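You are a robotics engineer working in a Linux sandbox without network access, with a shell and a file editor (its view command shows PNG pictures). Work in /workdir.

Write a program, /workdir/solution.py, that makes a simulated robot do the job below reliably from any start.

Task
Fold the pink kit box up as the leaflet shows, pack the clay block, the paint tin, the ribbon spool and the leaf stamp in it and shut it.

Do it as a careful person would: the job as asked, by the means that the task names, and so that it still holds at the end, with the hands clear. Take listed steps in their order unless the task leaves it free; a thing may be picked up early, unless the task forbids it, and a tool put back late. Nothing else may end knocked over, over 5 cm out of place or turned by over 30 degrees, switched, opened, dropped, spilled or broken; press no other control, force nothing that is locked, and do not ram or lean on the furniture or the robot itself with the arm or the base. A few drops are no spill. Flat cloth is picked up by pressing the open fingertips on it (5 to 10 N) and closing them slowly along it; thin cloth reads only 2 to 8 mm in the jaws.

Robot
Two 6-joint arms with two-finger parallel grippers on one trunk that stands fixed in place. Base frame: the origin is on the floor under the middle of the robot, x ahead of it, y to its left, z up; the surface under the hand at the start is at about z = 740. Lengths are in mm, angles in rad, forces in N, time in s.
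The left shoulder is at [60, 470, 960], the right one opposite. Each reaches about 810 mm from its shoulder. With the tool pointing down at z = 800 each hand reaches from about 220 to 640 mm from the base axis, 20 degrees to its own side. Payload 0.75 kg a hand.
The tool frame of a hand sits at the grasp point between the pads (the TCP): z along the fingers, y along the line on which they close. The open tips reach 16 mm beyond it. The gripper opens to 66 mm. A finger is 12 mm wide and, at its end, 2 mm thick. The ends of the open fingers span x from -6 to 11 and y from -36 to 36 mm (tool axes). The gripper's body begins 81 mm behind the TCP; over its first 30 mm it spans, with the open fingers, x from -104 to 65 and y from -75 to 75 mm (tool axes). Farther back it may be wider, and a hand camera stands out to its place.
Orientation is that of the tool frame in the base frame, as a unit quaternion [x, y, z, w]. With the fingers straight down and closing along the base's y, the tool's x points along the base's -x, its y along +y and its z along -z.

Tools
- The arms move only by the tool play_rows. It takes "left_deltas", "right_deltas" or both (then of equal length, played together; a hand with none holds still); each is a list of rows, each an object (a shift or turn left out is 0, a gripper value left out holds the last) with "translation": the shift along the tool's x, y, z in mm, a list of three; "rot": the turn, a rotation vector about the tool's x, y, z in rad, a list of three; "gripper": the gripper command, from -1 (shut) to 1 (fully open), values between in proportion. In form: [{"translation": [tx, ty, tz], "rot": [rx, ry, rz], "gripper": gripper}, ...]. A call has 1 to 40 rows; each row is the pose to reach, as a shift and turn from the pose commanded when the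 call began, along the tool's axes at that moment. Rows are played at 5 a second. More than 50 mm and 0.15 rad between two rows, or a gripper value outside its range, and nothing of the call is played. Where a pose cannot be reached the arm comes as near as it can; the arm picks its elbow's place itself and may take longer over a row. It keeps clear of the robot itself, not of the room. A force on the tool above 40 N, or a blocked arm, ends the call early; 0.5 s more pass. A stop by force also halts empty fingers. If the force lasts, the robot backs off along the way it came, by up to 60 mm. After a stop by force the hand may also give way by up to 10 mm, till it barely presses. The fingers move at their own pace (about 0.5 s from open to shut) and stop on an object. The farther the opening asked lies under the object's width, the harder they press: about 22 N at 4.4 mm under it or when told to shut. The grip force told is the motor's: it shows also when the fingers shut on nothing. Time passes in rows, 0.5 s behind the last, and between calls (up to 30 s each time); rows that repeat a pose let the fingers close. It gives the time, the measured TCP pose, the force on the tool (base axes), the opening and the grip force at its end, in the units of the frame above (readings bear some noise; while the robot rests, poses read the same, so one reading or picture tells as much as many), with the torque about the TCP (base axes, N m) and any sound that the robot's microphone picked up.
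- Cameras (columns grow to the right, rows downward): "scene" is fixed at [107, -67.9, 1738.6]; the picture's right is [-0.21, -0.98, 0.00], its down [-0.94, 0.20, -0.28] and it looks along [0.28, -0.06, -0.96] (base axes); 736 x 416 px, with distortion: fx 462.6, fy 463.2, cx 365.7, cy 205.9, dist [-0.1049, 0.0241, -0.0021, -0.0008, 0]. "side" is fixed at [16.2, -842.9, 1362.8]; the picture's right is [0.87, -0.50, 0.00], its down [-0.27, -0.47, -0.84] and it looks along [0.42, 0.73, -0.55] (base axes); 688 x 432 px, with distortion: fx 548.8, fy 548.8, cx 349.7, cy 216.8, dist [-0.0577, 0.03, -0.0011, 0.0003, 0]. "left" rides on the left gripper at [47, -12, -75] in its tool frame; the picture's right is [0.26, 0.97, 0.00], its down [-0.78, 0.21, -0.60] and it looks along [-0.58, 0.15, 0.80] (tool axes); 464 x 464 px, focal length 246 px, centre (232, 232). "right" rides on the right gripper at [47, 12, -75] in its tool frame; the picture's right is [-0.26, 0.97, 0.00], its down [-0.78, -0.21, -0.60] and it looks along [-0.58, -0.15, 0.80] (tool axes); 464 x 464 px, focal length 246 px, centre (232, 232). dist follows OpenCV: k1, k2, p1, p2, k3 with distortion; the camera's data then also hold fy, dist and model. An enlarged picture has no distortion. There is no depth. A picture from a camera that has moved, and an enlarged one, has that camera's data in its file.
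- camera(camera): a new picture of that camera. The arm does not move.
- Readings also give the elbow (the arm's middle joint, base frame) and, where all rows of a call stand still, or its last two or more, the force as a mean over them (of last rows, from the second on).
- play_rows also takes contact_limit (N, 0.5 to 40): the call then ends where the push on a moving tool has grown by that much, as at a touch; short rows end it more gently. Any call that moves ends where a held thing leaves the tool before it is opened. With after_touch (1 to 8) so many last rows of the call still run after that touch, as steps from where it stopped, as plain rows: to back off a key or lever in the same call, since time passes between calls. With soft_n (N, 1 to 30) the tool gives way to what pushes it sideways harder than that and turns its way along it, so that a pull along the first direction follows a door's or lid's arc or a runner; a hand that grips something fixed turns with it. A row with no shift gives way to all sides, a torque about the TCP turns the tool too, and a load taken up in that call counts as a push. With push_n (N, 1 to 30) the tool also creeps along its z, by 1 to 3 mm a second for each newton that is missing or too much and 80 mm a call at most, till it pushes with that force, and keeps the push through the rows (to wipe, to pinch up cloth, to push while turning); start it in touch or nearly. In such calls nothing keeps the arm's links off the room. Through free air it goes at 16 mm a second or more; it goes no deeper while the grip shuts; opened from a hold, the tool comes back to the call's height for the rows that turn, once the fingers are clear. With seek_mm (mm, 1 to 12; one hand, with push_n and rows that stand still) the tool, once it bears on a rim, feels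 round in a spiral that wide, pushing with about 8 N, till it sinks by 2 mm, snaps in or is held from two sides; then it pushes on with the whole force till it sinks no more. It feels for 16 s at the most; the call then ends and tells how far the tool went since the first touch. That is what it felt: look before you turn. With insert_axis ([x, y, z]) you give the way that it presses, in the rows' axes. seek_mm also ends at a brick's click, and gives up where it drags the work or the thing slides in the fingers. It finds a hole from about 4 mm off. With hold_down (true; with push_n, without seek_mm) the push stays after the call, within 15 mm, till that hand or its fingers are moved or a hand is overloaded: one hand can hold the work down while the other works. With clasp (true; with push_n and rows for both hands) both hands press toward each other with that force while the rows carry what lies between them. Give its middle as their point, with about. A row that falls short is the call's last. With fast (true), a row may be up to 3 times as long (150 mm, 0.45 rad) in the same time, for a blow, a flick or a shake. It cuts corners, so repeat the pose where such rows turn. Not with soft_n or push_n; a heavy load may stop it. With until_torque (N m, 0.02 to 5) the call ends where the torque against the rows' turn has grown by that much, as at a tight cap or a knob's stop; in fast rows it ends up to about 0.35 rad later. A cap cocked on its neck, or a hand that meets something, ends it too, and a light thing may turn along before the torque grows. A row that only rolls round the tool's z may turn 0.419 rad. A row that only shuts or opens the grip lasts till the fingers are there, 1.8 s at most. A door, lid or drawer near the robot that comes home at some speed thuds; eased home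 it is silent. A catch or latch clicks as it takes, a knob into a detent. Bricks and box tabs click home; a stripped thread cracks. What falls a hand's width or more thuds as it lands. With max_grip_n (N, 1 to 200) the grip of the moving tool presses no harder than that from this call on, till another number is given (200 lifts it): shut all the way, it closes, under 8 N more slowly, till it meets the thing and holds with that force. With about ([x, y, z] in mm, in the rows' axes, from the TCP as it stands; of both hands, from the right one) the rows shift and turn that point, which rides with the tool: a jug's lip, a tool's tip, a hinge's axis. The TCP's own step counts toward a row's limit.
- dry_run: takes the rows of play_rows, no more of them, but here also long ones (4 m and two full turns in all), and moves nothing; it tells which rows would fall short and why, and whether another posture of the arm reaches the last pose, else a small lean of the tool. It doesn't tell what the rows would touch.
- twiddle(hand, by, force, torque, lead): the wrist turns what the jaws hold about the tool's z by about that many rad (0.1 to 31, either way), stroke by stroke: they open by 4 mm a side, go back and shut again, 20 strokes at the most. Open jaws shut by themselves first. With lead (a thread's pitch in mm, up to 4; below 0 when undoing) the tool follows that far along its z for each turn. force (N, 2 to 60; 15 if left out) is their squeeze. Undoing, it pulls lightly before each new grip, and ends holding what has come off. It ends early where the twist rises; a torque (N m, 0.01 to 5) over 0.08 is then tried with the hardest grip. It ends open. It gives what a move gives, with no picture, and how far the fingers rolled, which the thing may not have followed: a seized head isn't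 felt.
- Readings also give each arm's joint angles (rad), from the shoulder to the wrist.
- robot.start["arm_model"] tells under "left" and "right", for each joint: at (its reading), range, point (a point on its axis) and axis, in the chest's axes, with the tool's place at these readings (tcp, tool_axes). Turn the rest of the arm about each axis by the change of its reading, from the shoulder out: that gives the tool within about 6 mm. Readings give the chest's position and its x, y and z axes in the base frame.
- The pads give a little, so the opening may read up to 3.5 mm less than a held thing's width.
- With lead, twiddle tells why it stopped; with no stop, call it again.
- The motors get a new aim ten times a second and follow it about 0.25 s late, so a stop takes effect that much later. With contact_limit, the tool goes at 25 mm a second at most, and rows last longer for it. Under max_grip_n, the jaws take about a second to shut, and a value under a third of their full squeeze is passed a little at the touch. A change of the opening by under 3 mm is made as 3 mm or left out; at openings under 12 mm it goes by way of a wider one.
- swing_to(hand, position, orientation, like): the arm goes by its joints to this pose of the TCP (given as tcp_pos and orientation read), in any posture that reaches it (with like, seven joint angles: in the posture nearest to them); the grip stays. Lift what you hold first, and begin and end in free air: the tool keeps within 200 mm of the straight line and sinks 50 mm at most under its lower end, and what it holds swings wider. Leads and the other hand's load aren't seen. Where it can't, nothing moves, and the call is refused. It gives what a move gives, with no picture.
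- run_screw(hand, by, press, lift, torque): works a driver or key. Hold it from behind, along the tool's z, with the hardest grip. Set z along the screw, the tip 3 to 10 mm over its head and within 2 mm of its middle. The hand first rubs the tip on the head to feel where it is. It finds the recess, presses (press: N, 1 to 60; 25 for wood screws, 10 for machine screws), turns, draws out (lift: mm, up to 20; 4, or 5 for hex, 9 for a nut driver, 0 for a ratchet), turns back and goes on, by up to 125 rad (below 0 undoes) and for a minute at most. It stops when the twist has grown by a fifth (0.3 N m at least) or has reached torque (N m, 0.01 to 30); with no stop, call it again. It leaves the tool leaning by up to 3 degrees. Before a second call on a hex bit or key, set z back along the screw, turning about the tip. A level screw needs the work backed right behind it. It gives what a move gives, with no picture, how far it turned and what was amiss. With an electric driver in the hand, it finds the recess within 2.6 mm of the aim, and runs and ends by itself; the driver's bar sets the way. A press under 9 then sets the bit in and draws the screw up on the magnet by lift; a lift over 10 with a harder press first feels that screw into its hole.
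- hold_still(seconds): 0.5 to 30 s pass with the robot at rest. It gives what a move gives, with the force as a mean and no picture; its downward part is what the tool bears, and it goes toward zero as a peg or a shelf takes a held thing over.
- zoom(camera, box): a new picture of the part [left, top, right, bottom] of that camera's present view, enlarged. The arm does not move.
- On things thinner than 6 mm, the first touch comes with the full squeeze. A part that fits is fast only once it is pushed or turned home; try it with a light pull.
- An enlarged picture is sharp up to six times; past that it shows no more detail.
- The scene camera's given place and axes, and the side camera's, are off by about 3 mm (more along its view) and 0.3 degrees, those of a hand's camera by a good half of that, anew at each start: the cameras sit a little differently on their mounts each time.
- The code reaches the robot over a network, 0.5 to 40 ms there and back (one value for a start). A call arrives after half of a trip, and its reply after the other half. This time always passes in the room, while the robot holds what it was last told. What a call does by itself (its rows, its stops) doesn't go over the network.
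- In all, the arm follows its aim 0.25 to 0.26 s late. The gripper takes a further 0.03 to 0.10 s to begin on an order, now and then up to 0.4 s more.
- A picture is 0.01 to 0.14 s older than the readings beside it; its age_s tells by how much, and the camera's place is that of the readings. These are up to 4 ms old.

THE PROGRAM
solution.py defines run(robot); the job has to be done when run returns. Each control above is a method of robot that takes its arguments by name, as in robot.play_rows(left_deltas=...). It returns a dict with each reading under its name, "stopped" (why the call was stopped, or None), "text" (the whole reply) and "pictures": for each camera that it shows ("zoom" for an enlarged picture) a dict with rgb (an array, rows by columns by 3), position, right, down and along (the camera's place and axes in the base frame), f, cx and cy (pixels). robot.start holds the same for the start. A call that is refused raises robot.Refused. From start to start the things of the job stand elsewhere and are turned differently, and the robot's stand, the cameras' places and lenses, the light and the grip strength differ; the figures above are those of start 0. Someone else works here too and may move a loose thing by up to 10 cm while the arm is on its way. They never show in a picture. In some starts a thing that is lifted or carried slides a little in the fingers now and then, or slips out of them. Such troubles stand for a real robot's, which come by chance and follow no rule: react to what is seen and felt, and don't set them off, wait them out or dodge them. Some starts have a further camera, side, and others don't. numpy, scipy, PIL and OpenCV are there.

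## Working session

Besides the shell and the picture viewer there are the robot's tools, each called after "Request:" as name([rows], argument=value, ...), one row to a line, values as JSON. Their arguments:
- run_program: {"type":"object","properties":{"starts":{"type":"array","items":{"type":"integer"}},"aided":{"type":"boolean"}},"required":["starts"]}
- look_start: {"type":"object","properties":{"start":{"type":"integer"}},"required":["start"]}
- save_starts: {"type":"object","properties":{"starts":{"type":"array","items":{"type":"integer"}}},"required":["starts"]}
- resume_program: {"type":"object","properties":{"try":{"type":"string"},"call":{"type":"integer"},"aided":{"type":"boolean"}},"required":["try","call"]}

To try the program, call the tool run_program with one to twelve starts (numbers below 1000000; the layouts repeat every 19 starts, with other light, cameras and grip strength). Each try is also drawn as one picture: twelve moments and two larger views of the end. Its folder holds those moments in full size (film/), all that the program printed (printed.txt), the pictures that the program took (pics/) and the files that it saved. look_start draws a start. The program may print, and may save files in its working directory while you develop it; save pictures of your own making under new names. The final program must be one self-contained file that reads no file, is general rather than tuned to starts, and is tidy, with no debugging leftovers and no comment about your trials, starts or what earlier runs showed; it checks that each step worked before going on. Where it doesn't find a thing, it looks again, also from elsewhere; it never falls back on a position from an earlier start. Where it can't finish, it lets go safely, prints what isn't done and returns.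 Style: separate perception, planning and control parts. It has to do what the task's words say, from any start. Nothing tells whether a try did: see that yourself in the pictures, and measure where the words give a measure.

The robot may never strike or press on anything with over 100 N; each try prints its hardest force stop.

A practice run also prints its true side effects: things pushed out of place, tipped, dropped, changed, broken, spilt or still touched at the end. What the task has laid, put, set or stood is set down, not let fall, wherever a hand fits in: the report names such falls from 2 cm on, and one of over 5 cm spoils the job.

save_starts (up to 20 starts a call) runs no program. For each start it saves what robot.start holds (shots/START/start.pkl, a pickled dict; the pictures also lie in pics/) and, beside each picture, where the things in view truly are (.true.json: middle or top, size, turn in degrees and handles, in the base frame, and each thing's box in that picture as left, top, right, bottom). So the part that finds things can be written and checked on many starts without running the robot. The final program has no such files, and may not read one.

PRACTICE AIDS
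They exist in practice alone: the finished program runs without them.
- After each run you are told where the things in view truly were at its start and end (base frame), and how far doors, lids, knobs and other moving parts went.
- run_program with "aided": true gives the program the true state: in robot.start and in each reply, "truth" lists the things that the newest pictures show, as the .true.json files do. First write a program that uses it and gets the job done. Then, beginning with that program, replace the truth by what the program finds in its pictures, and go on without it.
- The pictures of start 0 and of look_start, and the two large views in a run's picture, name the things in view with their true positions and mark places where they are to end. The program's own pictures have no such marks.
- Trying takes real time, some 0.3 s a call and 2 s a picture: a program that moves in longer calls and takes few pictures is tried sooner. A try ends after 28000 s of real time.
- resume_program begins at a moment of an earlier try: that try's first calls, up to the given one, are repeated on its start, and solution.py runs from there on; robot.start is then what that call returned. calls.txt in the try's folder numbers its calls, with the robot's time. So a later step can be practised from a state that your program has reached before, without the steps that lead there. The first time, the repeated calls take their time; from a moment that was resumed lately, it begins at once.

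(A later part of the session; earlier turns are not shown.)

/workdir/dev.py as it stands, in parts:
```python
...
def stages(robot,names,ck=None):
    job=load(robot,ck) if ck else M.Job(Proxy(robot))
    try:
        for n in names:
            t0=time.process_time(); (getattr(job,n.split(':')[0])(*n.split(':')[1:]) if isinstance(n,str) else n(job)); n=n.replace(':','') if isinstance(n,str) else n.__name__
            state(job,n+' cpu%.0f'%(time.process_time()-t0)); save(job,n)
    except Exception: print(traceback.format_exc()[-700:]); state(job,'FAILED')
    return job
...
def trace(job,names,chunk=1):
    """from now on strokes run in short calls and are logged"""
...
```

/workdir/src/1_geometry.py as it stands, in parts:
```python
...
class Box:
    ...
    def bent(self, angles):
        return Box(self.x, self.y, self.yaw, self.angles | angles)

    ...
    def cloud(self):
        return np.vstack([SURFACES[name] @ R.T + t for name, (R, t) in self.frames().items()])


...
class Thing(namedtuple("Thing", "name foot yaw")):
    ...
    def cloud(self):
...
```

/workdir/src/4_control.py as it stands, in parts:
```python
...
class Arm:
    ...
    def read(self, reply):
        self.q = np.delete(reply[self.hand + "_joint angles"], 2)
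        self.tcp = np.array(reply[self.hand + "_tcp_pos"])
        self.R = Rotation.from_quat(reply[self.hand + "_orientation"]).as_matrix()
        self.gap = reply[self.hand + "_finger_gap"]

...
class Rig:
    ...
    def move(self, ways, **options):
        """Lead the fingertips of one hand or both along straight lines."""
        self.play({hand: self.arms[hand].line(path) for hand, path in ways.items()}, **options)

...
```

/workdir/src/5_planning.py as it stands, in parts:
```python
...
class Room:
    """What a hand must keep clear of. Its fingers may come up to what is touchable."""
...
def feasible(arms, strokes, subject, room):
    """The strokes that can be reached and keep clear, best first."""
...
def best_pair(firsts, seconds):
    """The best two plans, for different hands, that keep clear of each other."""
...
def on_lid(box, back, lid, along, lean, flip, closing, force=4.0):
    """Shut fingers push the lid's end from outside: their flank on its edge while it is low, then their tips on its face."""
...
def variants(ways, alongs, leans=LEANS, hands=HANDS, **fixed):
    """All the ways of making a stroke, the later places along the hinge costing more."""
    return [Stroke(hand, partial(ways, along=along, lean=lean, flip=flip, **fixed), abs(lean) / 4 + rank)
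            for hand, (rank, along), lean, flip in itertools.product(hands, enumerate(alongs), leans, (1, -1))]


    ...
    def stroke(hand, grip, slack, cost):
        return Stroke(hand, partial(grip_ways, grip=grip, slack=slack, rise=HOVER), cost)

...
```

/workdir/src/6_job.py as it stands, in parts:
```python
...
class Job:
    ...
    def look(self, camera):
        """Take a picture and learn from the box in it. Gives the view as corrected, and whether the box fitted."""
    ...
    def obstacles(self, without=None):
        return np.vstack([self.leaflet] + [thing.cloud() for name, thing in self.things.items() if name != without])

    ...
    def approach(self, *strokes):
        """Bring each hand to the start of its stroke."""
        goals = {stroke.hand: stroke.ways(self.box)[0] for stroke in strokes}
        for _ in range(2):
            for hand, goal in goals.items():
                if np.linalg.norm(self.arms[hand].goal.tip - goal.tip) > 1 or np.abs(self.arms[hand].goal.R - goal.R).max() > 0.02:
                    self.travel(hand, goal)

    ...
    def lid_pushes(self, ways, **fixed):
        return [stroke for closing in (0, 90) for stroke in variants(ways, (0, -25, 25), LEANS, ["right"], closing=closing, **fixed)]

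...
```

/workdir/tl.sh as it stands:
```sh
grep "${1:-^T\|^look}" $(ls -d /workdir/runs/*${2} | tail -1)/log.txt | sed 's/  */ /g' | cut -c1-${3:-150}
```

Request:
resume_program(try="042_start2", call=298, aided=true)

```text
start 2: the program ran to its end; ended at 683 s after 122 calls; force stops 0; side effects: kit box lid is still touched; picture: runs/050_start2/film.png
truly, at the start (base frame, mm): pink kit box middle [280.0, -105.0, 741.0], turned 140.0 degrees; clay block middle [487.0, 77.0, 749.0], turned -51.0 degrees; pink kit box inside top [279.0, -106.0, 743.0], turned 140.0 degrees; paint tin middle [531.0, -36.0, 749.0], turned -168.0 degrees; ribbon spool middle [426.0, -257.0, 749.0], turned -105.0 degrees; leaf stamp middle [599.0, -121.0, 749.0], turned -129.0 degrees; leaflet middle [469.0, -500.0, 873.0], turned -143.0 degrees; pink kit box left side middle [364.0, -176.0, 741.0], turned to 0.0 degrees (shut 90.0, open 0.0); pink kit box left back ear middle [290.0, -264.0, 741.0], turned to 0.0 degrees (shut 90.0, open 0.0); pink kit box left front ear middle [440.0, -87.0, 741.0], turned to -0.0 degrees (shut 90.0, open 0.0); pink kit box right front ear middle [271.0, 56.0, 741.0], turned to -0.0 degrees (shut 90.0, open 0.0); pink kit box left lid wing middle [209.0, -345.0, 741.0], turned to 0.0 degrees (shut 90.0, open 0.0); pink kit box front wall middle [354.0, -16.0, 741.0], turned to -0.0 degrees (shut 90.0, open 0.0); pink kit box wall top middle [372.0, 4.0, 741.0], turned to -0.0 degrees (shut 90.0, open 0.0); pink kit box inner wall middle [390.0, 25.0, 741.0], turned to 0.0 degrees (shut 90.0, open 0.0); pink kit box right side middle [195.0, -33.0, 741.0], turned to 0.0 degrees (shut 90.0, open 0.0)
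truly, at the end (base frame, mm): pink kit box middle [416.0, -10.0, 741.0], turned 151.0 degrees; clay block middle [523.0, 258.0, 749.0], turned 8.0 degrees; paint tin middle [555.0, -198.0, 749.0], turned -168.0 degrees; ribbon spool middle [463.0, -290.0, 749.0], turned -135.0 degrees; leaf stamp middle [599.0, -121.0, 749.0], turned -129.0 degrees; pink kit box lid flap middle [451.0, 53.0, 837.0], turned to 89.3 degrees (shut 90.0, open 0.0); pink kit box wall top middle [459.0, 68.0, 790.0], turned to 87.1 degrees (shut 90.0, open 0.0); pink kit box lid middle [408.0, -24.0, 822.0], turned to 72.7 degrees (shut 90.0, open 0.0); pink kit box right front ear middle [408.0, 95.0, 766.0], turned to 89.6 degrees (shut 90.0, open 0.0); pink kit box front wall middle [460.0, 70.0, 766.0], turned to 89.4 degrees (shut 90.0, open 0.0); pink kit box inner wall middle [457.0, 64.0, 766.0], turned to 92.0 degrees (shut 90.0, open 0.0); pink kit box left lid wing middle [485.0, -55.0, 806.0], turned to 90.1 degrees (shut 90.0, open 0.0); pink kit box left front ear middle [509.0, 40.0, 766.0], turned to 89.6 degrees (shut 90.0, open 0.0); pink kit box left side middle [492.0, -52.0, 766.0], turned to 89.6 degrees (shut 90.0, open 0.0); pink kit box right lid wing middle [341.0, 25.0, 806.0], turned to 88.8 degrees (shut 90.0, open 0.0); pink kit box right side middle [340.0, 32.0, 766.0], turned to 89.6 degrees (shut 90.0, open 0.0)
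truly, parts that move: pink kit box left side turns from 90 (shut) to 0 (open) degrees: 0 at the start, 0 to 90 on the way, 89.6 at the end; pink kit box left back ear turns from 90 (shut) to 0 (open) degrees: 0 at the start, -1 to 172 on the way, 93.3 at the end; pink kit box left front ear turns from 90 (shut) to 0 (open) degrees: -0 at the start, -0 to 92.8 on the way, 89.6 at the end; pink kit box right front ear turns from 90 (shut) to 0 (open) degrees: -0 at the start, -0 to 93 on the way, 89.6 at the end; pink kit box left lid wing turns from 90 (shut) to 0 (open) degrees: 0 at the start, 0 to 172 on the way, 90.1 at the end; pink kit box front wall turns from 90 (shut) to 0 (open) degrees: -0 at the start, -0 to 90.6 on the way, 89.4 at the end; pink kit box wall top turns from 90 (shut) to 0 (open) degrees: -0 at the start, -0 to 97.5 on the way, 87.1 at the end; pink kit box inner wall turns from 90 (shut) to 0 (open) degrees: 0 at the start, 0 to 108.2 on the way, 92 at the end
fold_back_ear- cpu3 #309 t=448 box [230.7 292. ] 48.0 err [-2.4 -2.3 -1. ] backE-=89/94
tow_back cpu1 #316 t=461 box [398.1 317.2] 44.4 err [-2.2 -3.8 -0.6] 
fold_back_ear+ cpu3 #326 t=484 box [398.  312.4] 45.9 err [-2.7 -3.5 -0.1] backE+=91/93
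raise_wing+ cpu4 #336 t=511 box [398.3 315. ] 45.4 err [-2.6 -3.1 -0.6] backE+=83/93 wing+=91/89
raise_wing- cpu2 #346 t=536 box [398.8 314.8] 46.2 err [-2.4 -2.6  0.2] wing-=93/91
raise_flap cpu2 #357 t=567 box [403.9 312. ] 47.2 err [-2.8 -3.   0.2] flap=89/89
tow_pack cpu1 #364 t=581 box [282.6 295.7] 60.1 err [-3.1 -2.3 -0.9] 
lift_lid cpu2 #373 t=606 box [282.  297.2] 60.4 err [-3.5 -2.7 -0.6] back=17/-0 lid=-6/-2
raise_back cpu3 #382 t=639 box [282.6 297.8] 60.6 err [-3.6 -1.7 -0.4] back=21/-0 lid=-0/-3
t cpu0 #382 t=639 box [282.6 297.8] 60.6 err [-3.6 -1.7 -0.4] 
  poor fit left 196 0.44
shut_lid cpu2 #420 t=682 box [283.  299.2] 60.8 err [-4.3 -1.4 -0.2] back=83/-0 lid=81/73
```

```bash
cd /workdir; ./tl.sh '^T' | tail -16
```

```text
T at -35,-25,187 push 4,0,-2 lag 0,0,1 gap 0/0 | -0 23 89 90 89 92 93 | box 0,0,1 0 F 10 21
T at -15,-26,175 push 3,0,-2 lag 1,1,2 gap 0/0 | -0 33 89 90 89 92 93 | box 0,0,1 0 F 10 21
T at 3,-26,160 push 3,0,-3 lag 2,1,3 gap 0/0 | -0 42 89 90 89 92 93 | box 0,0,1 0 F 10 20
T at 21,-25,143 push 3,0,-3 lag 0,0,4 gap 0/0 | -0 51 89 90 89 92 93 | box 0,0,1 0 F 12 21
T at 34,-25,123 push 2,0,-3 lag 2,0,4 gap 0/0 | -0 60 89 90 89 92 93 | box 0,0,0 0 F 12 20
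T at 44,-25,101 push 1,0,-4 lag 2,0,6 gap 0/0 | -0 70 89 90 89 92 93 | box 0,0,0 0 F 12 21
T at 50,-24,79 push 1,0,-4 lag 3,-1,6 gap 0/0 | -0 79 89 90 98 92 93 | box 0,-1,0 0 F 11 21
T at 52,-25,72 push 1,0,-4 lag 3,0,7 gap 0/0 | -0 82 89 90 96 92 93 | box 0,-1,0 0 F 14 20
T at 53,-25,74 push 1,0,-4 lag 2,0,9 gap 0/0 | -0 82 89 90 96 92 93 | box 0,-1,0 0 F 4 20
T at 52,-25,76 push 1,0,-4 lag 2,0,9 gap 0/0 | -0 81 89 90 96 92 93 | box 0,-1,0 0 F 4 20
T at 57,-26,52 push 0,0,-4 lag 0,1,7 gap 0/0 | -0 90 89 90 90 92 93 | box 1,0,0 0 F 14 3
T at 52,-25,48 push 0,0,-18 lag 5,0,6 gap 0/0 | -0 95 89 90 86 92 93 | box -1,0,0 0 F 18 4
T at 55,-24,50 push 0,0,-9 lag 2,-1,4 gap 0/0 | -0 91 89 90 89 92 93 | box 0,1,0 0 F 8 6
T at 55,-26,59 push 0,0,0 lag 0,0,1 gap 0/0 | -0 90 89 90 89 92 93 | box 0,0,0 0 F 12 5
T at 43,-31,90 push 0,0,0 lag 1,0,1 gap 0/0 | -0 79 89 90 90 92 93 | box -1,0,0 0 F 13 6
T at 37,-37,107 push 0,0,0 lag 0,1,2 gap 0/0 | -0 73 89 90 89 92 93 | box 0,-1,0 0 F 14 5
```

```bash
cd /workdir
ls pics | head -30; ls tmp/*.png; ls runs/001*/pics runs/002*/pics | head -40
```

```text
tmp/a.png
tmp/blank_raw.png
tmp/leaflet.png
tmp/scenes0.png
tmp/scenes1.png
tmp/scenes2.png
runs/002_start0/pics:
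000_left.json
000_left.png
000_right.json
000_right.png
000_scene.json
000_scene.png
000_side.json
000_side.png
001_zoom.json
001_zoom.png
002_zoom.json
002_zoom.png
003_zoom.json
003_zoom.png
004_zoom.json
004_zoom.png
005_zoom.json
005_zoom.pngls: cannot access 'runs/001*/pics': No such file or directory
```

View /workdir/tmp/leaflet.png

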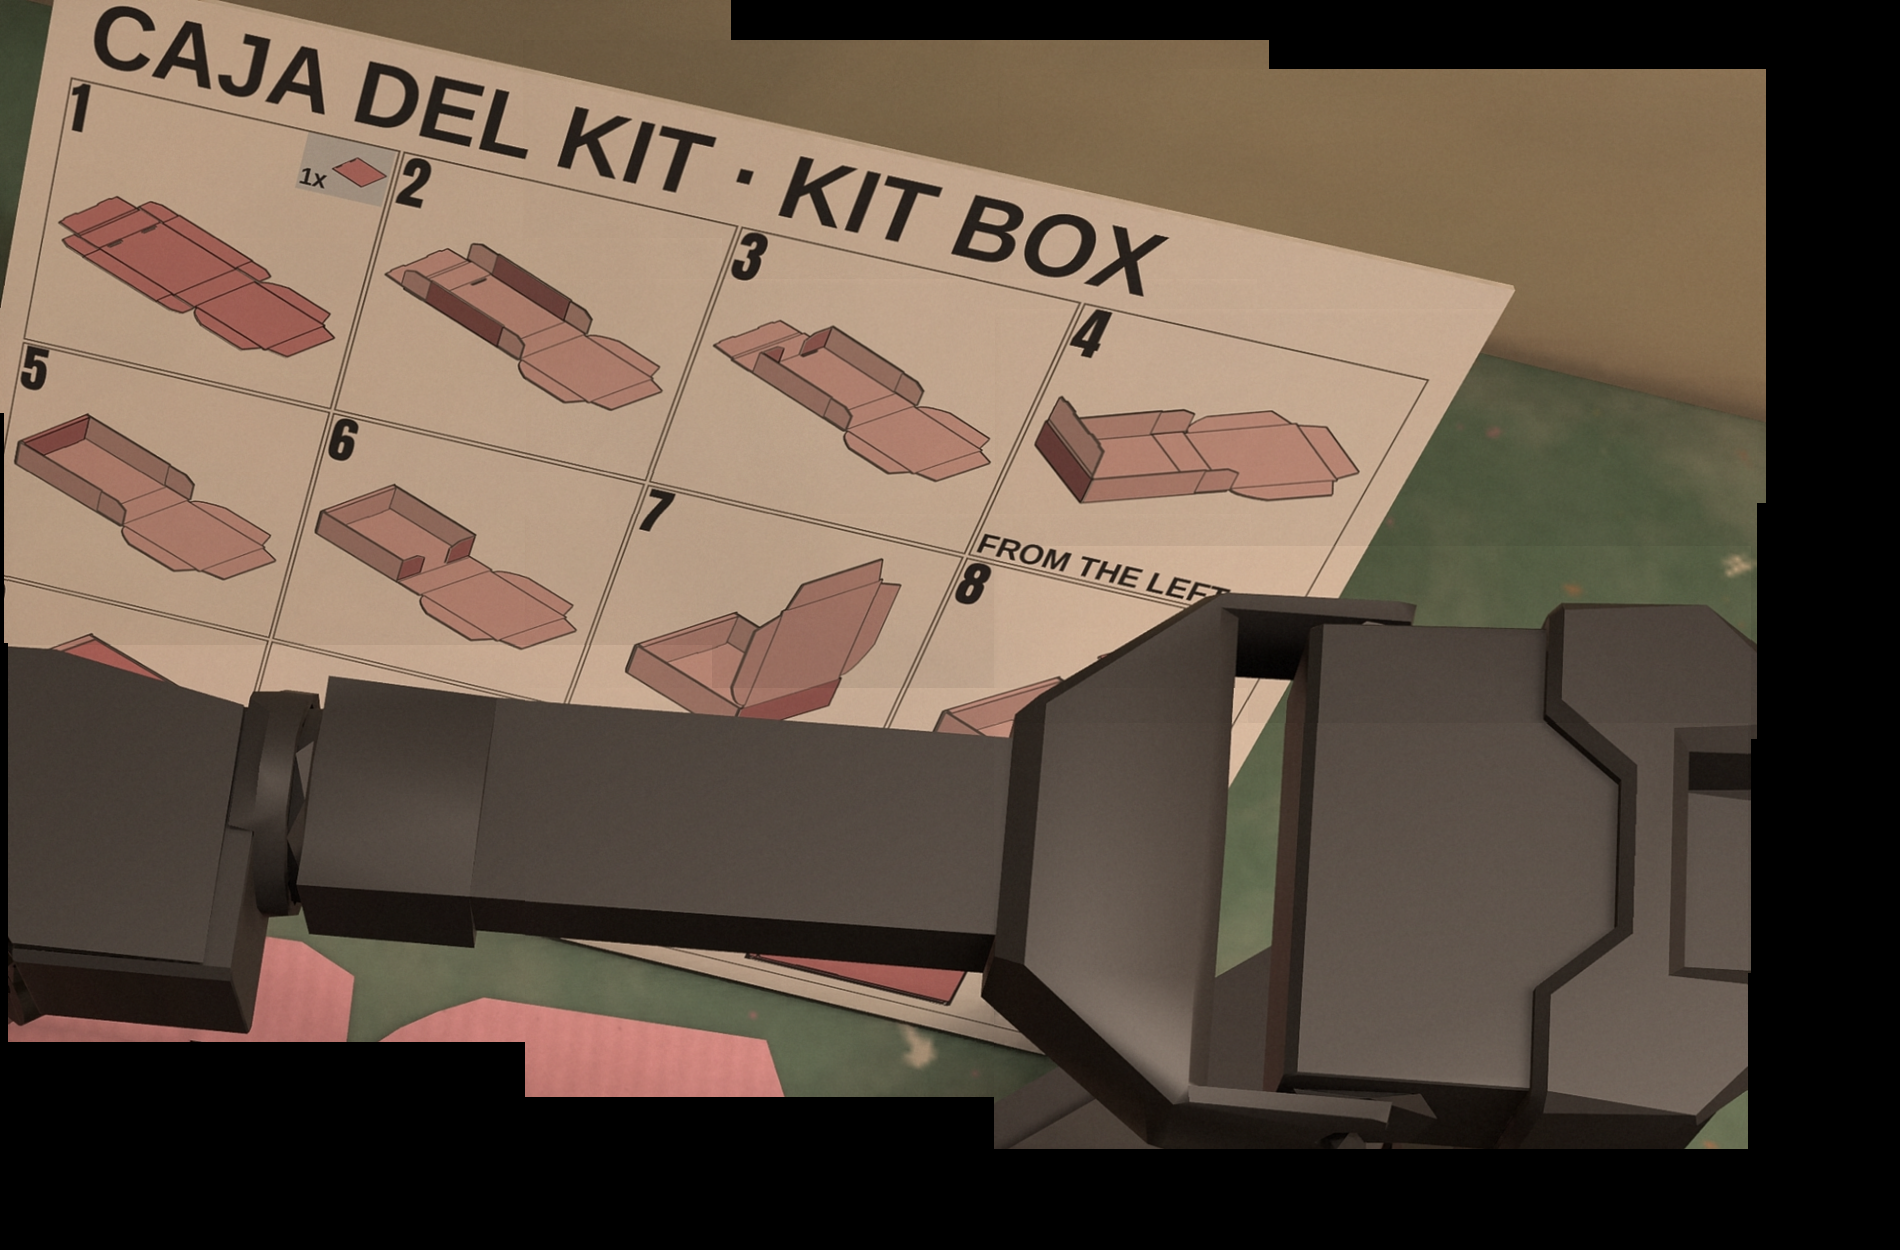

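View /workdir/tmp/blank_raw.png

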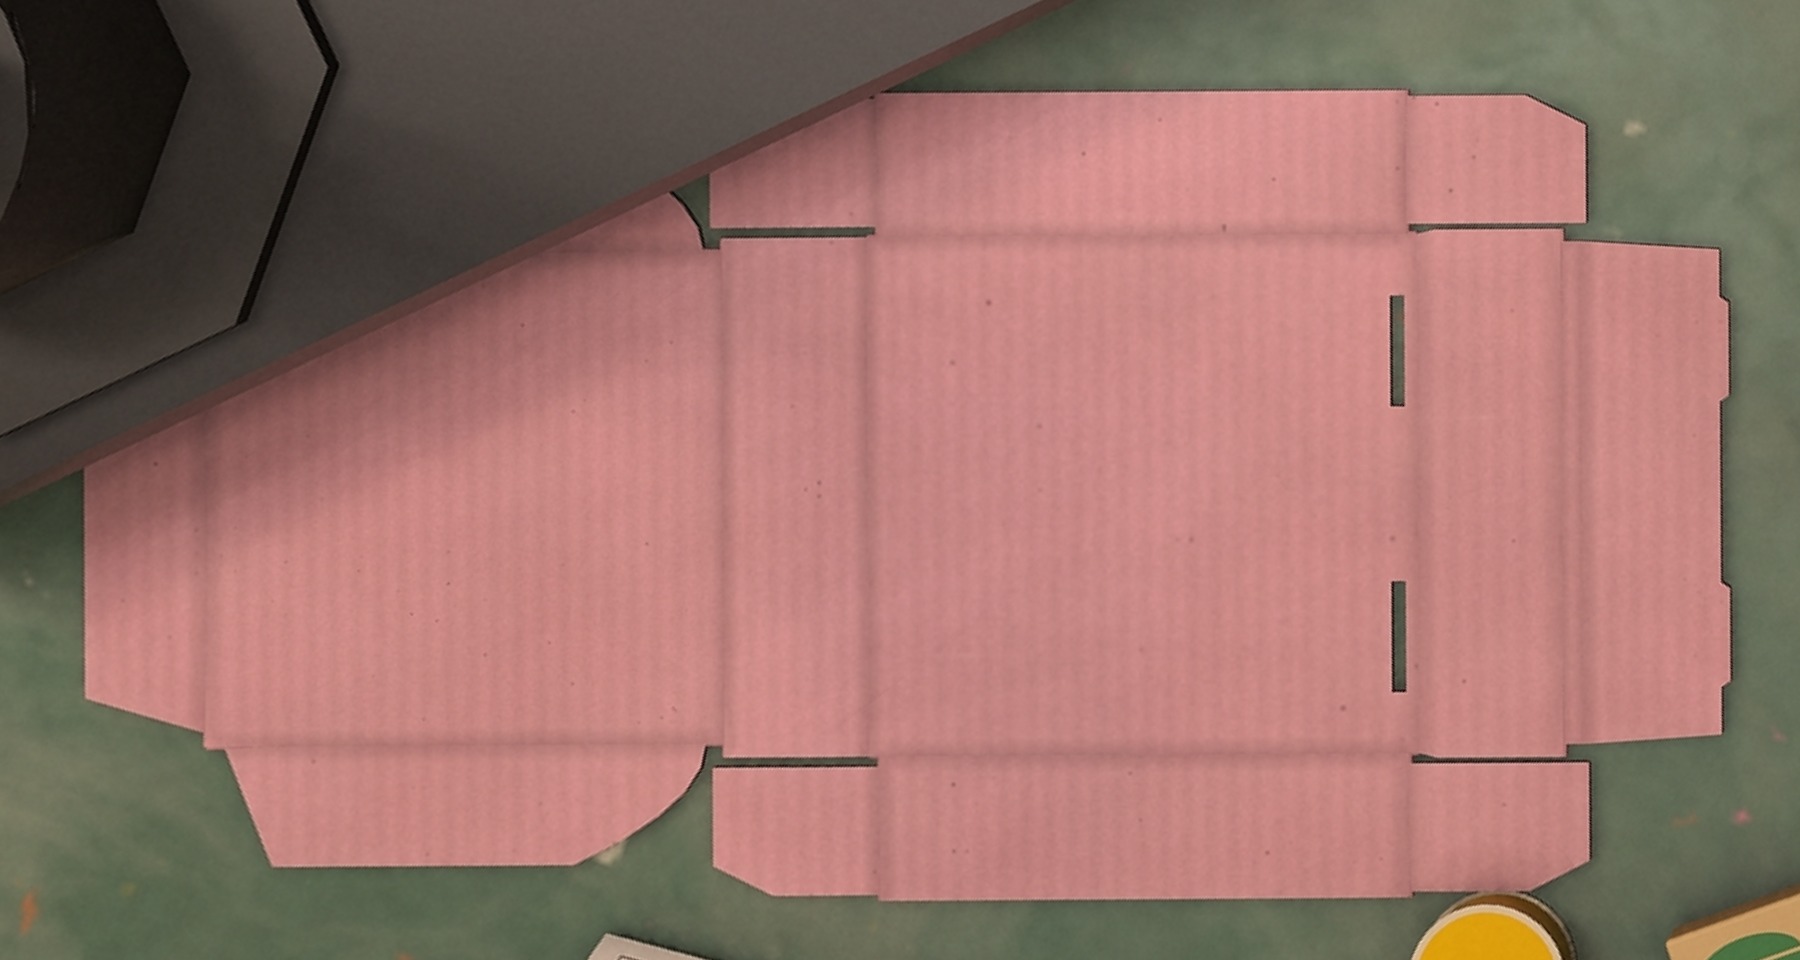

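```bash
cd /workdir; cat > solution.py <<'E'
exec(open('/workdir/dev.py').read())
N=['back','lid','wing+','wing-','flap']
def enter(job):
    self=job
    horns = variants(shoehorn_ways, (30, 0, 50), LEANS[:5], ["left"])
    upright = self.box.bent({"back": 90, "lid": 70}).cloud()
    pusher, horn = best_pair(feasible(self.arms, self.lid_pushes(shut_ways), self.box, Room(self.obstacles())),
                             feasible(self.arms, horns, self.box, Room(self.obstacles(), upright)))
    self.approach(horn, pusher)
    self.look(horn.hand)
    ways = pusher.ways(self.box)
    entered = 1 + next(i for i, way in enumerate(ways) if way.firm)
    self.rig.stroke(horn.hand, horn.ways(self.box))
    self.rig.stroke(pusher.hand, ways[:entered])
    job.pusher,job.horn=pusher,horn
def probe(job):
    b=job.box; h=job.horn.ways(b)[-1]
    job.rig.move({'left':[h._replace(push=NO_FORCE),h._replace(push=NO_FORCE,tip=h.tip+8*UP+9*b.u),h._replace(tip=h.tip+9*b.u,push=-20*UP)]})
    trace(job,N,4)
    k=job.pusher.ways.keywords; w=on_lid(b,90,90,**k)
    for down,fwd in ((5,3),(8,6),(14,10),(22,14),(28,10)):
        job.rig.stroke('right',[w._replace(push=-down*UP+fwd*b.u)]*6,'left')
        job.look('scene') if 0 else None
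    job.rig.stroke('right',[w._replace(push=NO_FORCE,tip=w.tip-d*w.R[:,2],step=5) for d in (0,40)],'left')
def run(robot):
    stages(robot,[enter,probe],'/workdir/runs/050_start2/ck_raise_back.pkl')
E
```

```text
(no output)
```

Request:
resume_program(try="050_start2", call=382, aided=true)

```text
start 2: the program ran to its end; ended at 684 s after 24 calls; force stops 0; side effects: kit box front is still touched; picture: runs/051_start2/film.png
truly, at the start (base frame, mm): pink kit box middle [280.0, -105.0, 741.0], turned 140.0 degrees; clay block middle [487.0, 77.0, 749.0], turned -51.0 degrees; pink kit box inside top [279.0, -106.0, 743.0], turned 140.0 degrees; paint tin middle [531.0, -36.0, 749.0], turned -168.0 degrees; ribbon spool middle [426.0, -257.0, 749.0], turned -105.0 degrees; leaf stamp middle [599.0, -121.0, 749.0], turned -129.0 degrees; leaflet middle [469.0, -500.0, 873.0], turned -143.0 degrees; pink kit box left side middle [364.0, -176.0, 741.0], turned to 0.0 degrees (shut 90.0, open 0.0); pink kit box left back ear middle [290.0, -264.0, 741.0], turned to 0.0 degrees (shut 90.0, open 0.0); pink kit box left front ear middle [440.0, -87.0, 741.0], turned to -0.0 degrees (shut 90.0, open 0.0); pink kit box right front ear middle [271.0, 56.0, 741.0], turned to -0.0 degrees (shut 90.0, open 0.0); pink kit box left lid wing middle [209.0, -345.0, 741.0], turned to 0.0 degrees (shut 90.0, open 0.0); pink kit box front wall middle [354.0, -16.0, 741.0], turned to -0.0 degrees (shut 90.0, open 0.0); pink kit box wall top middle [372.0, 4.0, 741.0], turned to -0.0 degrees (shut 90.0, open 0.0); pink kit box inner wall middle [390.0, 25.0, 741.0], turned to 0.0 degrees (shut 90.0, open 0.0); pink kit box right side middle [195.0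, -33.0, 741.0], turned to 0.0 degrees (shut 90.0, open 0.0)
truly, at the end (base frame, mm): pink kit box middle [414.0, -9.0, 742.0], turned 151.0 degrees; clay block middle [523.0, 258.0, 749.0], turned 8.0 degrees; pink kit box inside top [413.0, -11.0, 744.0], turned 151.0 degrees; paint tin middle [555.0, -198.0, 749.0], turned -168.0 degrees; ribbon spool middle [463.0, -290.0, 749.0], turned -135.0 degrees; leaf stamp middle [599.0, -121.0, 749.0], turned -129.0 degrees; pink kit box wall top middle [457.0, 69.0, 790.0], turned to 87.5 degrees (shut 90.0, open 0.0); pink kit box front wall middle [459.0, 72.0, 766.0], turned to 89.4 degrees (shut 90.0, open 0.0); pink kit box lid flap middle [453.0, 62.0, 771.0], turned to 87.2 degrees (shut 90.0, open 0.0); pink kit box inner wall middle [455.0, 65.0, 766.0], turned to 91.6 degrees (shut 90.0, open 0.0); pink kit box lid middle [411.0, -15.0, 791.0], turned to 92.3 degrees (shut 90.0, open 0.0); pink kit box left lid wing middle [484.0, -52.0, 772.0], turned to 89.9 degrees (shut 90.0, open 0.0); pink kit box left front ear middle [507.0, 41.0, 766.0], turned to 89.6 degrees (shut 90.0, open 0.0); pink kit box left side middle [490.0, -51.0, 767.0], turned to 89.6 degrees (shut 90.0, open 0.0); pink kit box right side middle [338.0, 33.0, 767.0], turned to 89.6 degrees (shut 90.0, open 0.0); pink kit box right lid wing middle [340.0, 28.0, 772.0], turned to 88.7 degrees (shut 90.0, open 0.0)
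truly, parts that move: pink kit box left side turns from 90 (shut) to 0 (open) degrees: 0 at the start, 0 to 89.6 on the way, 89.6 at the end; pink kit box left back ear turns from 90 (shut) to 0 (open) degrees: 0 at the start, -1 to 172 on the way, 93.3 at the end; pink kit box left front ear turns from 90 (shut) to 0 (open) degrees: -0 at the start, -0 to 90 on the way, 89.6 at the end; pink kit box right front ear turns from 90 (shut) to 0 (open) degrees: -0 at the start, -0 to -0 on the way, -0 at the end; pink kit box left lid wing turns from 90 (shut) to 0 (open) degrees: 0 at the start, 0 to 172 on the way, 89.9 at the end; pink kit box front wall turns from 90 (shut) to 0 (open) degrees: -0 at the start, -0 to 90.5 on the way, 89.4 at the end; pink kit box wall top turns from 90 (shut) to 0 (open) degrees: -0 at the start, -0 to 89.2 on the way, 87.5 at the end; pink kit box inner wall turns from 90 (shut) to 0 (open) degrees: 0 at the start, 0 to 92.3 on the way, 91.6 at the end
enter cpu2 #391 t=663 box [282.2 297.9] 60.6 err [-3.8 -2.1 -0.4] 
probe cpu0 #406 t=684 box [282.2 297.9] 60.6 err [-3.8 -2.1 -0.4] lid=-0/92 flap=88/87
```

```bash
cd /workdir; ./tl.sh '^T' | tail -18
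```

```text
T at 57,-26,49 push 3,0,-5 lag 1,1,5 gap 0/0 | nan 92 89 90 89 | box 0,0,-1 0 F 13 19
T at 57,-25,49 push 3,0,-5 lag 0,0,5 gap 0/0 | nan 92 89 90 89 | box 0,0,-1 0 F 12 18
T at 58,-25,48 push 6,0,-8 lag 0,0,5 gap 0/0 | nan 92 89 90 89 | box 0,0,0 0 F 10 19
T at 58,-25,48 push 6,0,-8 lag 0,0,6 gap 0/0 | nan 92 89 90 89 | box 0,0,0 0 F 9 18
T at 58,-25,48 push 10,0,-14 lag -1,0,6 gap 0/0 | nan 92 89 90 89 | box 0,0,0 0 F 17 18
T at 58,-25,48 push 10,0,-14 lag -1,0,6 gap 0/0 | nan 92 89 90 89 | box 0,0,0 0 F 16 18
T at 58,-26,48 push 14,0,-22 lag 0,1,6 gap 0/0 | nan 92 89 90 89 | box 0,0,0 0 F 20 19
T at 58,-26,48 push 14,0,-22 lag 0,1,6 gap 0/0 | nan 92 89 90 89 | box 0,0,0 0 F 20 19
T at 56,-25,47 push 10,0,-28 lag 2,0,6 gap 0/0 | nan 95 89 90 85 | box 0,0,0 0 F 24 17
T at 55,-26,47 push 10,0,-28 lag 2,1,6 gap 0/0 | nan 95 89 90 85 | box 0,0,0 0 F 24 17
T at 54,-25,49 push 3,0,-9 lag 4,0,4 gap 0/0 | nan 94 89 90 86 | box 0,0,0 0 F 6 19
T at 52,-27,58 push 0,0,0 lag 3,0,4 gap 0/0 | nan 92 89 90 87 | box 0,0,1 0 F 8 19
T at 46,-30,76 push 0,0,0 lag 2,1,2 gap 0/0 | nan 92 89 90 87 | box 0,0,1 0 F 14 17
T at 42,-32,88 push 0,0,0 lag 2,0,3 gap 0/0 | nan 92 89 90 87 | box 0,0,1 0 F 12 18
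```

```bash
cd /workdir
cat src/2_vision.py src/3_belief.py
```

```text
# ====================================================================== perception


class View:
    """A picture with its camera, and the pixels sorted into pink card and green table."""

    def __init__(self, picture):
        self.rgb = picture["rgb"]
        self.origin = np.array(picture["position"], float)
        self.axes = np.column_stack([picture["right"], picture["down"], picture["along"]])
        self.focal = np.array([picture["f"], picture.get("fy") or picture["f"]])
        self.centre = np.array([picture["cx"], picture["cy"]])
        self.dist = np.zeros(5) if picture.get("dist") is None else np.array(picture["dist"], float)
        self.smooth = cv2.GaussianBlur(self.rgb.astype(np.float32), (0, 0), 0.9)
        red, green, blue = np.moveaxis(np.log(self.smooth + 3), 2, 0)
        magenta, bright = red + blue - 2 * green, self.smooth.max(2)
        self.pink = (magenta > 0.17) & (red - green > 0.2) & (bright > 50)
        self.green = (magenta < -0.14) & (red - green < 0.06) & (blue - green < -0.05) & (bright > 30)

    def shifted(self, pivot, error):
        """The same picture with its camera moved by an error: a shift, and a turn about the pivot."""
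        view, R = copy.copy(self), spin(error[3:])
        view.origin, view.axes = pivot + error[:3] + R @ (self.origin - pivot), R @ self.axes
        return view

    def project(self, points):
        d = (np.asarray(points) - self.origin) @ self.axes
        xy = d[..., :2] / np.maximum(d[..., 2:], 1.0)
        if self.dist.any():
            k1, k2, p1, p2, k3 = self.dist
            x, y = xy[..., 0], xy[..., 1]
            r2 = np.minimum(x * x + y * y, 1.2)
            g = 1 + r2 * (k1 + r2 * (k2 + r2 * k3))
            xy = np.stack([x * g + 2 * p1 * x * y + p2 * (r2 + 2 * x * x),
                           y * g + p1 * (r2 + 2 * y * y) + 2 * p2 * x * y], -1)
        return self.centre + self.focal * xy

    def depth(self, points):
        return (np.asarray(points) - self.origin) @ self.axes[:, 2]

    def hit(self, pixels, z):
        """Where the rays through these pixels meet the level z."""
        xy = (np.asarray(pixels, float).reshape(-1, 2) - self.centre) / self.focal
        if self.dist.any():
            xy = cv2.undistortPoints(xy[:, None], np.eye(3), self.dist)[:, 0]
        rays = np.c_[xy, np.ones(len(xy))] @ self.axes.T
        return self.origin + rays * ((z - self.origin[2]) / np.minimum(rays[:, 2:], -1e-3))

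    def sample(self, layer, points, outside=0):
        """The values of an image layer at points of the room."""
        pixel = np.floor(self.project(points)).astype(int)
        size = np.array(layer.shape[1::-1])
        seen = np.all((pixel >= 0) & (pixel < size), -1) & (self.depth(points) > 10)
        pixel = np.clip(pixel, 0, size - 1)
        values = layer[pixel[..., 1], pixel[..., 0]]
        values[~seen] = outside
        return values

    def card_edges(self):
        """Pixels where pink card ends over the table, and the normals there."""
        red = self.smooth[..., 0] - self.smooth[..., 1]
        kernel = np.ones((7, 7), np.uint8)
        level = red - (cv2.dilate(red, kernel) + cv2.erode(red, kernel)) / 2
        near = ((ndimage.distance_transform_edt(~self.pink) < 2.5)
                & (ndimage.distance_transform_edt(~self.green) < 5))
        points = []
        for step in ((0, 1), (1, 0)):
            here = level[:level.shape[0] - step[0], :level.shape[1] - step[1]]
            there = level[step[0]:, step[1]:]
            crossing = (here * there < 0) & (np.abs(here - there) > 3) & near[step[0]:, step[1]:]
            part = here[crossing] / (here[crossing] - there[crossing])
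            points.append(np.argwhere(crossing) + part[:, None] * step)
        points = np.vstack(points)
        index = tuple(np.round(points).astype(int).T)
        slope = np.stack([cv2.Sobel(red, -1, 1, 0, ksize=5)[index], cv2.Sobel(red, -1, 0, 1, ksize=5)[index]], 1)
        return points[:, ::-1] + 0.5, -slope / (np.linalg.norm(slope, axis=1, keepdims=True) + 1e-6)


# ---- the box in a picture

def rim_samples(outline, spacing=2.0):
    """Points along a panel's outline, with the directions out of the panel."""
    following = np.roll(outline, -1, 0)
    sense = np.sign(np.sum(outline[:, 0] * following[:, 1] - outline[:, 1] * following[:, 0]))
    points, normals = [], []
    for a, b in zip(outline, following):
        count = max(1, int(np.linalg.norm(b - a) / spacing))
        points += [a + (b - a) * (i + 0.5) / count for i in range(count)]
        normals += [sense * unit([b[1] - a[1], a[0] - b[0]])] * count
    return np.c_[points, np.zeros(len(points))], np.c_[normals, np.zeros(len(points))]


RIMS = {name: rim_samples(panel.outline) for name, panel in PANELS.items()}
SLOTS = [np.array([(83, 29.5 * s), (87.5, 29.5 * s), (87.5, 66 * s), (83, 66 * s)]) for s in (1, -1)]


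def shown_faces(view, box):
    """For each panel: its frame, and the height in the card of the face that the camera sees."""
    return {name: (R, t, CARD if (view.origin - t) @ R[:, 2] > CARD / 2 else 0.0)
            for name, (R, t) in box.frames().items()}


def silhouette(view, box):
    mask = np.zeros(view.pink.shape, np.uint8)
    for name, (R, t, face) in shown_faces(view, box).items():
        points = (RIMS[name][0] + face * UP) @ R.T + t
        points = points[view.depth(points) > 15]
        if len(points) > 2:
            pixels = np.clip(view.project(points), -5000, 5000)
            cv2.fillPoly(mask, [np.round((pixels - 0.5) * 16).astype(np.int32)], 1, shift=4)
    return mask


def contour(view, box):
    """The rim points that make up the box's outline: {panel: (points, tangents)} on the flat blank."""
    mask, found = silhouette(view, box), {}
    size = np.array(mask.shape[::-1])
    for name, (R, t, face) in shown_faces(view, box).items():
        flat, normals = RIMS[name][0] + face * UP, RIMS[name][1]
        tangents = np.cross(UP, normals) * (1 if face else -1)
        points = flat @ R.T + t
        pixels, outward = edge_in_picture(view, points, tangents @ R.T)
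        probe = np.floor(pixels + 2.5 * outward).astype(int)
        keep = np.all((probe > -40) & (probe < size + 40), 1) & (view.depth(points) > 30)
        probe = np.clip(probe, 0, size - 1)
        keep &= mask[probe[:, 1], probe[:, 0]] == 0
        if keep.any():
            found[name] = (flat[keep], tangents[keep])
    return found


def edge_in_picture(view, points, tangents):
    pixels = view.project(points)
    along = view.project(points + 0.5 * tangents) - pixels
    along /= np.linalg.norm(along, axis=1, keepdims=True) + 1e-9
    return pixels, along[:, ::-1] * [-1, 1]


class Fit(namedtuple("Fit", "values information matched share")):
    @property
    def good(self):
        return self.matched > 80 and self.share > 0.55


def fit_outline(view, place, prior, scales=(14, 9, 5, 3, 2, 1.2, 0.9, 0.9)):
    """Bring the box's outline onto the card's edges in the picture.

    place(values) gives the box and the camera's view for a vector of unknowns, which start
    at zero with the covariance `prior`. Gives the values, the information that the picture
    holds on them, the number of matched edge pixels and their share of all.
    """
    edges, edge_normals = view.card_edges()
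    values, sigma = np.zeros(len(prior)), np.sqrt(np.diag(prior))
    stiffness = np.linalg.inv(prior)

    def rim(values, outline):
        box, seen = place(values)
        frames = box.frames()
        return edge_in_picture(seen, np.vstack([p @ frames[n][0].T + frames[n][1] for n, (p, _) in outline.items()]),
                               np.vstack([d @ frames[n][0].T for n, (_, d) in outline.items()]))

    for scale in scales:
        box, seen = place(values)
        outline = contour(seen, box)
        if not outline or len(edges) < 20:
            return Fit(values * 0, stiffness * 0, 0, 0.0)
        pixels, normals = rim(values, outline)
        slopes = np.stack([np.sum((rim(values + step, outline)[0] - pixels) * normals, 1) / step.sum()
                           for step in np.diag(sigma * 0.02)], 1)
        tree = cKDTree(np.c_[pixels, normals * (2 * scale + 3)])
        distance, nearest = tree.query(np.c_[edges, edge_normals * (2 * scale + 3)])
        offset, A = np.sum((edges - pixels[nearest]) * normals[nearest], 1), slopes[nearest]
        close, change = distance < 4 * scale + 4, np.zeros(len(values))
        for _ in range(4):
            misfit = offset - A @ change
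            weight = close / (1 + (misfit / scale) ** 2) ** 2 / 12
            information = A.T @ (A * weight[:, None])
            change = np.linalg.solve(information + stiffness, A.T @ (weight * offset) - stiffness @ values)
        values = values + change
    matched = int(np.sum(close & (np.abs(misfit) < 1.3)))
    return Fit(values, information, matched, matched / len(edges))



def table_grid(middle, reach, spacing, z):
    """A square of points at the level z; rows run along x and columns along y."""
    offsets = np.arange(-round(reach / spacing), round(reach / spacing) + 1) * spacing
    return np.stack(np.meshgrid(middle[0] + offsets, middle[1] + offsets, [z], indexing="ij"), -1)[:, :, 0]


TABLE_MIDDLE = on_table(250, 380)


def find_box(view, box):
    """Search the whole table for a box that is folded like this one."""
    spacing, half = 4.0, 95
    grid = table_grid(TABLE_MIDDLE, 620, spacing, TABLE_Z)
    evidence = view.sample(view.pink.astype(np.float32) - view.green, grid)
    best = (-np.inf, box)
    for yaw in range(0, 360, 4):
        shape = np.zeros((2 * half + 1,) * 2, np.float32)
        for outline in box.moved(box.x, box.y, yaw).outlines().values():
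            shadow = view.origin + (outline - view.origin) * (TABLE_Z - view.origin[2]) / (outline - view.origin)[:, 2:]
            cv2.fillPoly(shape, [np.round((shadow - box.origin)[:, 1::-1] / spacing + half).astype(np.int32)], 1.0)
        _, score, _, (column, row) = cv2.minMaxLoc(cv2.matchTemplate(evidence, shape, cv2.TM_CCORR))
        if score > best[0]:
            best = (score, box.moved(*grid[row + half, column + half, :2], yaw))
    return best[1]


# ---- the things and the leaflet in a picture

PINK = (2.37, 1.52, 1.9)


def balanced(view):
    """The picture's colours as multiples of the table's, with the pink card made to look like table."""
    if view.green.sum() + view.pink.sum() < 2000:
        raise Trouble("a picture shows neither the table nor the box")
    colours = view.smooth / np.median(np.vstack([view.smooth[view.green], view.smooth[view.pink] / PINK]), 0)
    colours[view.pink] = 1.0
    colours[colours.max(2) < 0.8] = 0.8
    return colours.astype(np.float32)


def drawing(kind, yaw, spacing):
    """A thing's top, with a strip of table around it."""
    local = table_grid((0, 0), np.hypot(*kind.size[:2]) / 2 + 4 - 3 * kind.round, spacing, 0.0) @ turn(UP, yaw)
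    picture = np.ones(local.shape, np.float32)
    for shape, length, width, offset, colour in kind.patches:
        x, y = np.abs(local[..., 0]), np.abs(local[..., 1] - offset)
        outside = (np.maximum(x - length / 2, y - width / 2) if shape == "box"
                   else (np.hypot(x / length, y / width) - 0.5) * width)
        cover = np.clip(0.5 - outside / max(spacing, 2), 0, 1)[..., None]
        picture += cover * (colour - picture)
    return picture


def find_thing(view, name, middle, reach, floor):
    """The best likeness of a thing within reach of a point, and how like it is, up to 1."""
    kind, colours = KINDS[name], balanced(view)
    yaws = np.arange(0, 360, 12)
    for spacing in (3.0, 1.0):
        grid = table_grid(middle, reach + max(kind.size), spacing, floor + kind.size[2])
        top_view, found = view.sample(colours, grid, outside=1.0), []
        for yaw in [0] if kind.round else yaws:
            pattern = drawing(kind, yaw, spacing)
            scores = cv2.matchTemplate(top_view, pattern, cv2.TM_CCOEFF_NORMED)
            gain = cv2.matchTemplate(top_view, pattern, cv2.TM_CCOEFF) / (pattern.var((0, 1)).sum() * len(pattern) ** 2)
            _, score, _, (column, row) = cv2.minMaxLoc(scores * np.clip(gain / 0.45, 0, 1))
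            found.append((score, yaw, *grid[row + len(pattern) // 2, column + len(pattern) // 2, :2]))
        score, yaw, *middle = max(found)
        reach, yaws = 0, yaw + np.arange(-10, 11, 2)
    return Thing(name, np.array([*middle, floor]), yaw), score


def find_leaflet(view):
    """Points on the leaflet, which leans back from its foot line; none where it is not seen."""
    grid = table_grid(TABLE_MIDDLE, 520, 4.0, TABLE_Z)
    colours = view.sample(balanced(view), grid)
    paper = (colours.min(2) > 1.35) & (grid @ ALONG < WALL - 40) & (grid @ ACROSS > TABLE_EDGE + 200)
    labels, count = ndimage.label(ndimage.binary_opening(ndimage.binary_fill_holes(paper), iterations=2))
    sizes = np.bincount(labels.ravel(), minlength=2)
    if count == 0 or sizes[1:].max() < 1000:
        return np.zeros((0, 3))
    shadow = grid[labels == 1 + sizes[1:].argmax()]
    backs = [turn(UP, angle) @ ACROSS for angle in np.arange(-30, 30.5, 0.5)]
    back = max(backs, key=lambda way: np.sum(shadow @ way < np.min(shadow @ way) + 16))
    foot = shadow[shadow @ back < np.min(shadow @ back) + 16]
    side = np.cross(UP, back)
    corner = TABLE_Z * UP + np.min(foot @ back) * back + np.max(foot @ side) * side
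    rise = np.cos(LEAFLET_LEAN) * UP + np.sin(LEAFLET_LEAN) * back
    return np.array([corner - a * side + b * rise for a in range(-6, 430, 12) for b in range(0, 301, 12)])


# ---- what all pictures so far have shown

def hand_error(hand, q, faults):
    """How a hand truly stands against its reading: a shift, and a turn about the TCP.

    The faults are the joints' zero offsets, the sag of shoulder and elbow, and a fixed shift and turn.
    """
    read = forward(hand, q)
    sag = -faults[6:8] * read.jacobian[2, 1:3] / 500
    true = forward(hand, q + faults[:6] + np.r_[0, sag, 0, 0, 0])
    return np.r_[true.tcp - read.tcp, rotvec(true.R @ read.R.T)] + faults[8:]


class Belief:
    """One Gaussian over the arms' faults, the cameras' mounts, and the box's place and folds."""

    ARM = np.r_[np.radians([1.3, 0.6, 0.6, 4, 1.5, 4, 0.4, 0.4]), 3, 3, 3, np.radians([0.4] * 3)]
    HAND_MOUNT = np.r_[1.8, 1.8, 1.8, np.radians([0.2] * 3)]
    SCENE_MOUNT = np.r_[3, 3, 6, np.radians([0.3] * 3)]
    NOISE = {"scene": np.r_[0.5, 0.5, 0.5, np.radians([0.02] * 3)],
             **dict.fromkeys(HANDS, np.r_[0.8, 0.8, 0.8, np.radians([0.15] * 3)])}

    def __init__(self):
        spreads = {"left": self.ARM, "right": self.ARM, "left camera": self.HAND_MOUNT,
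                   "right camera": self.HAND_MOUNT, "scene camera": self.SCENE_MOUNT,
                   "box": np.ones(3), **{name: [0.2] for name in PANELS}}
        ends = np.cumsum([len(spread) for spread in spreads.values()])
        self.index = {key: np.arange(end - len(spread), end) for (key, spread), end in zip(spreads.items(), ends)}
        self.mean = np.zeros(ends[-1])
        self.cov = np.diag(np.concatenate(list(spreads.values())) ** 2)

    def reset(self, key, value, spread):
        index = self.index[key]
        self.mean[index] = value
        self.cov[index], self.cov[:, index] = 0.0, 0.0
        self.cov[index, index] = np.square(spread)

    def loosen(self, key, spread):
        self.cov[self.index[key], self.index[key]] += np.square(spread)

    def spread(self, key):
        return np.sqrt(self.cov[self.index[key], self.index[key]])

    @property
    def box(self):
        return Box(*self.mean[self.index["box"]], {name: self.mean[self.index[name][0]] for name in PANELS})

    def hand_error(self, hand, q):
        return hand_error(hand, q, self.mean[self.index[hand]])

    def camera_error(self, camera, q, state):
        mount = state[self.index[camera + " camera"]]
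        if camera not in HANDS:
            return mount
        return hand_error(camera, q, state[self.index[camera]]) + (mount.reshape(2, 3) @ forward(camera, q).R.T).ravel()

    def corrected(self, shot):
        return shot.view.shifted(shot.pivot, self.camera_error(shot.camera, shot.q, self.mean))

    def observe(self, shot):
        """Learn from the box's outline in a picture, if that fits. Gives the fit."""
        loose = [name for name in PANELS if self.spread(name)[0] > 0.5]
        index = np.concatenate([self.index[key] for key in ["box"] + loose])

        def unknowns(state):
            return np.r_[self.camera_error(shot.camera, shot.q, state), state[index]]

        expected, angles = unknowns(self.mean), self.box.angles
        H = np.column_stack([(unknowns(self.mean + step) - expected) / 1e-4 for step in np.eye(len(self.mean)) * 1e-4])
        prior = H @ self.cov @ H.T + np.diag(np.r_[self.NOISE[shot.camera], [0.01] * 3, [0.7] * len(loose)] ** 2)

        def place(values):
            values = expected + values
            return Box(*values[6:9], angles | dict(zip(loose, values[9:]))), shot.view.shifted(shot.pivot, values[:6])

        fit = fit_outline(shot.view, place, prior)
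        if fit.good:
            gain = self.cov @ H.T @ np.linalg.inv(prior)
            self.mean += gain @ fit.values
            self.cov -= gain @ (prior - np.linalg.inv(np.linalg.inv(prior) + fit.information)) @ gain.T
        return fit


Shot = namedtuple("Shot", "camera view q pivot")  # a view, with the joints and TCP as read if it is a hand's
```

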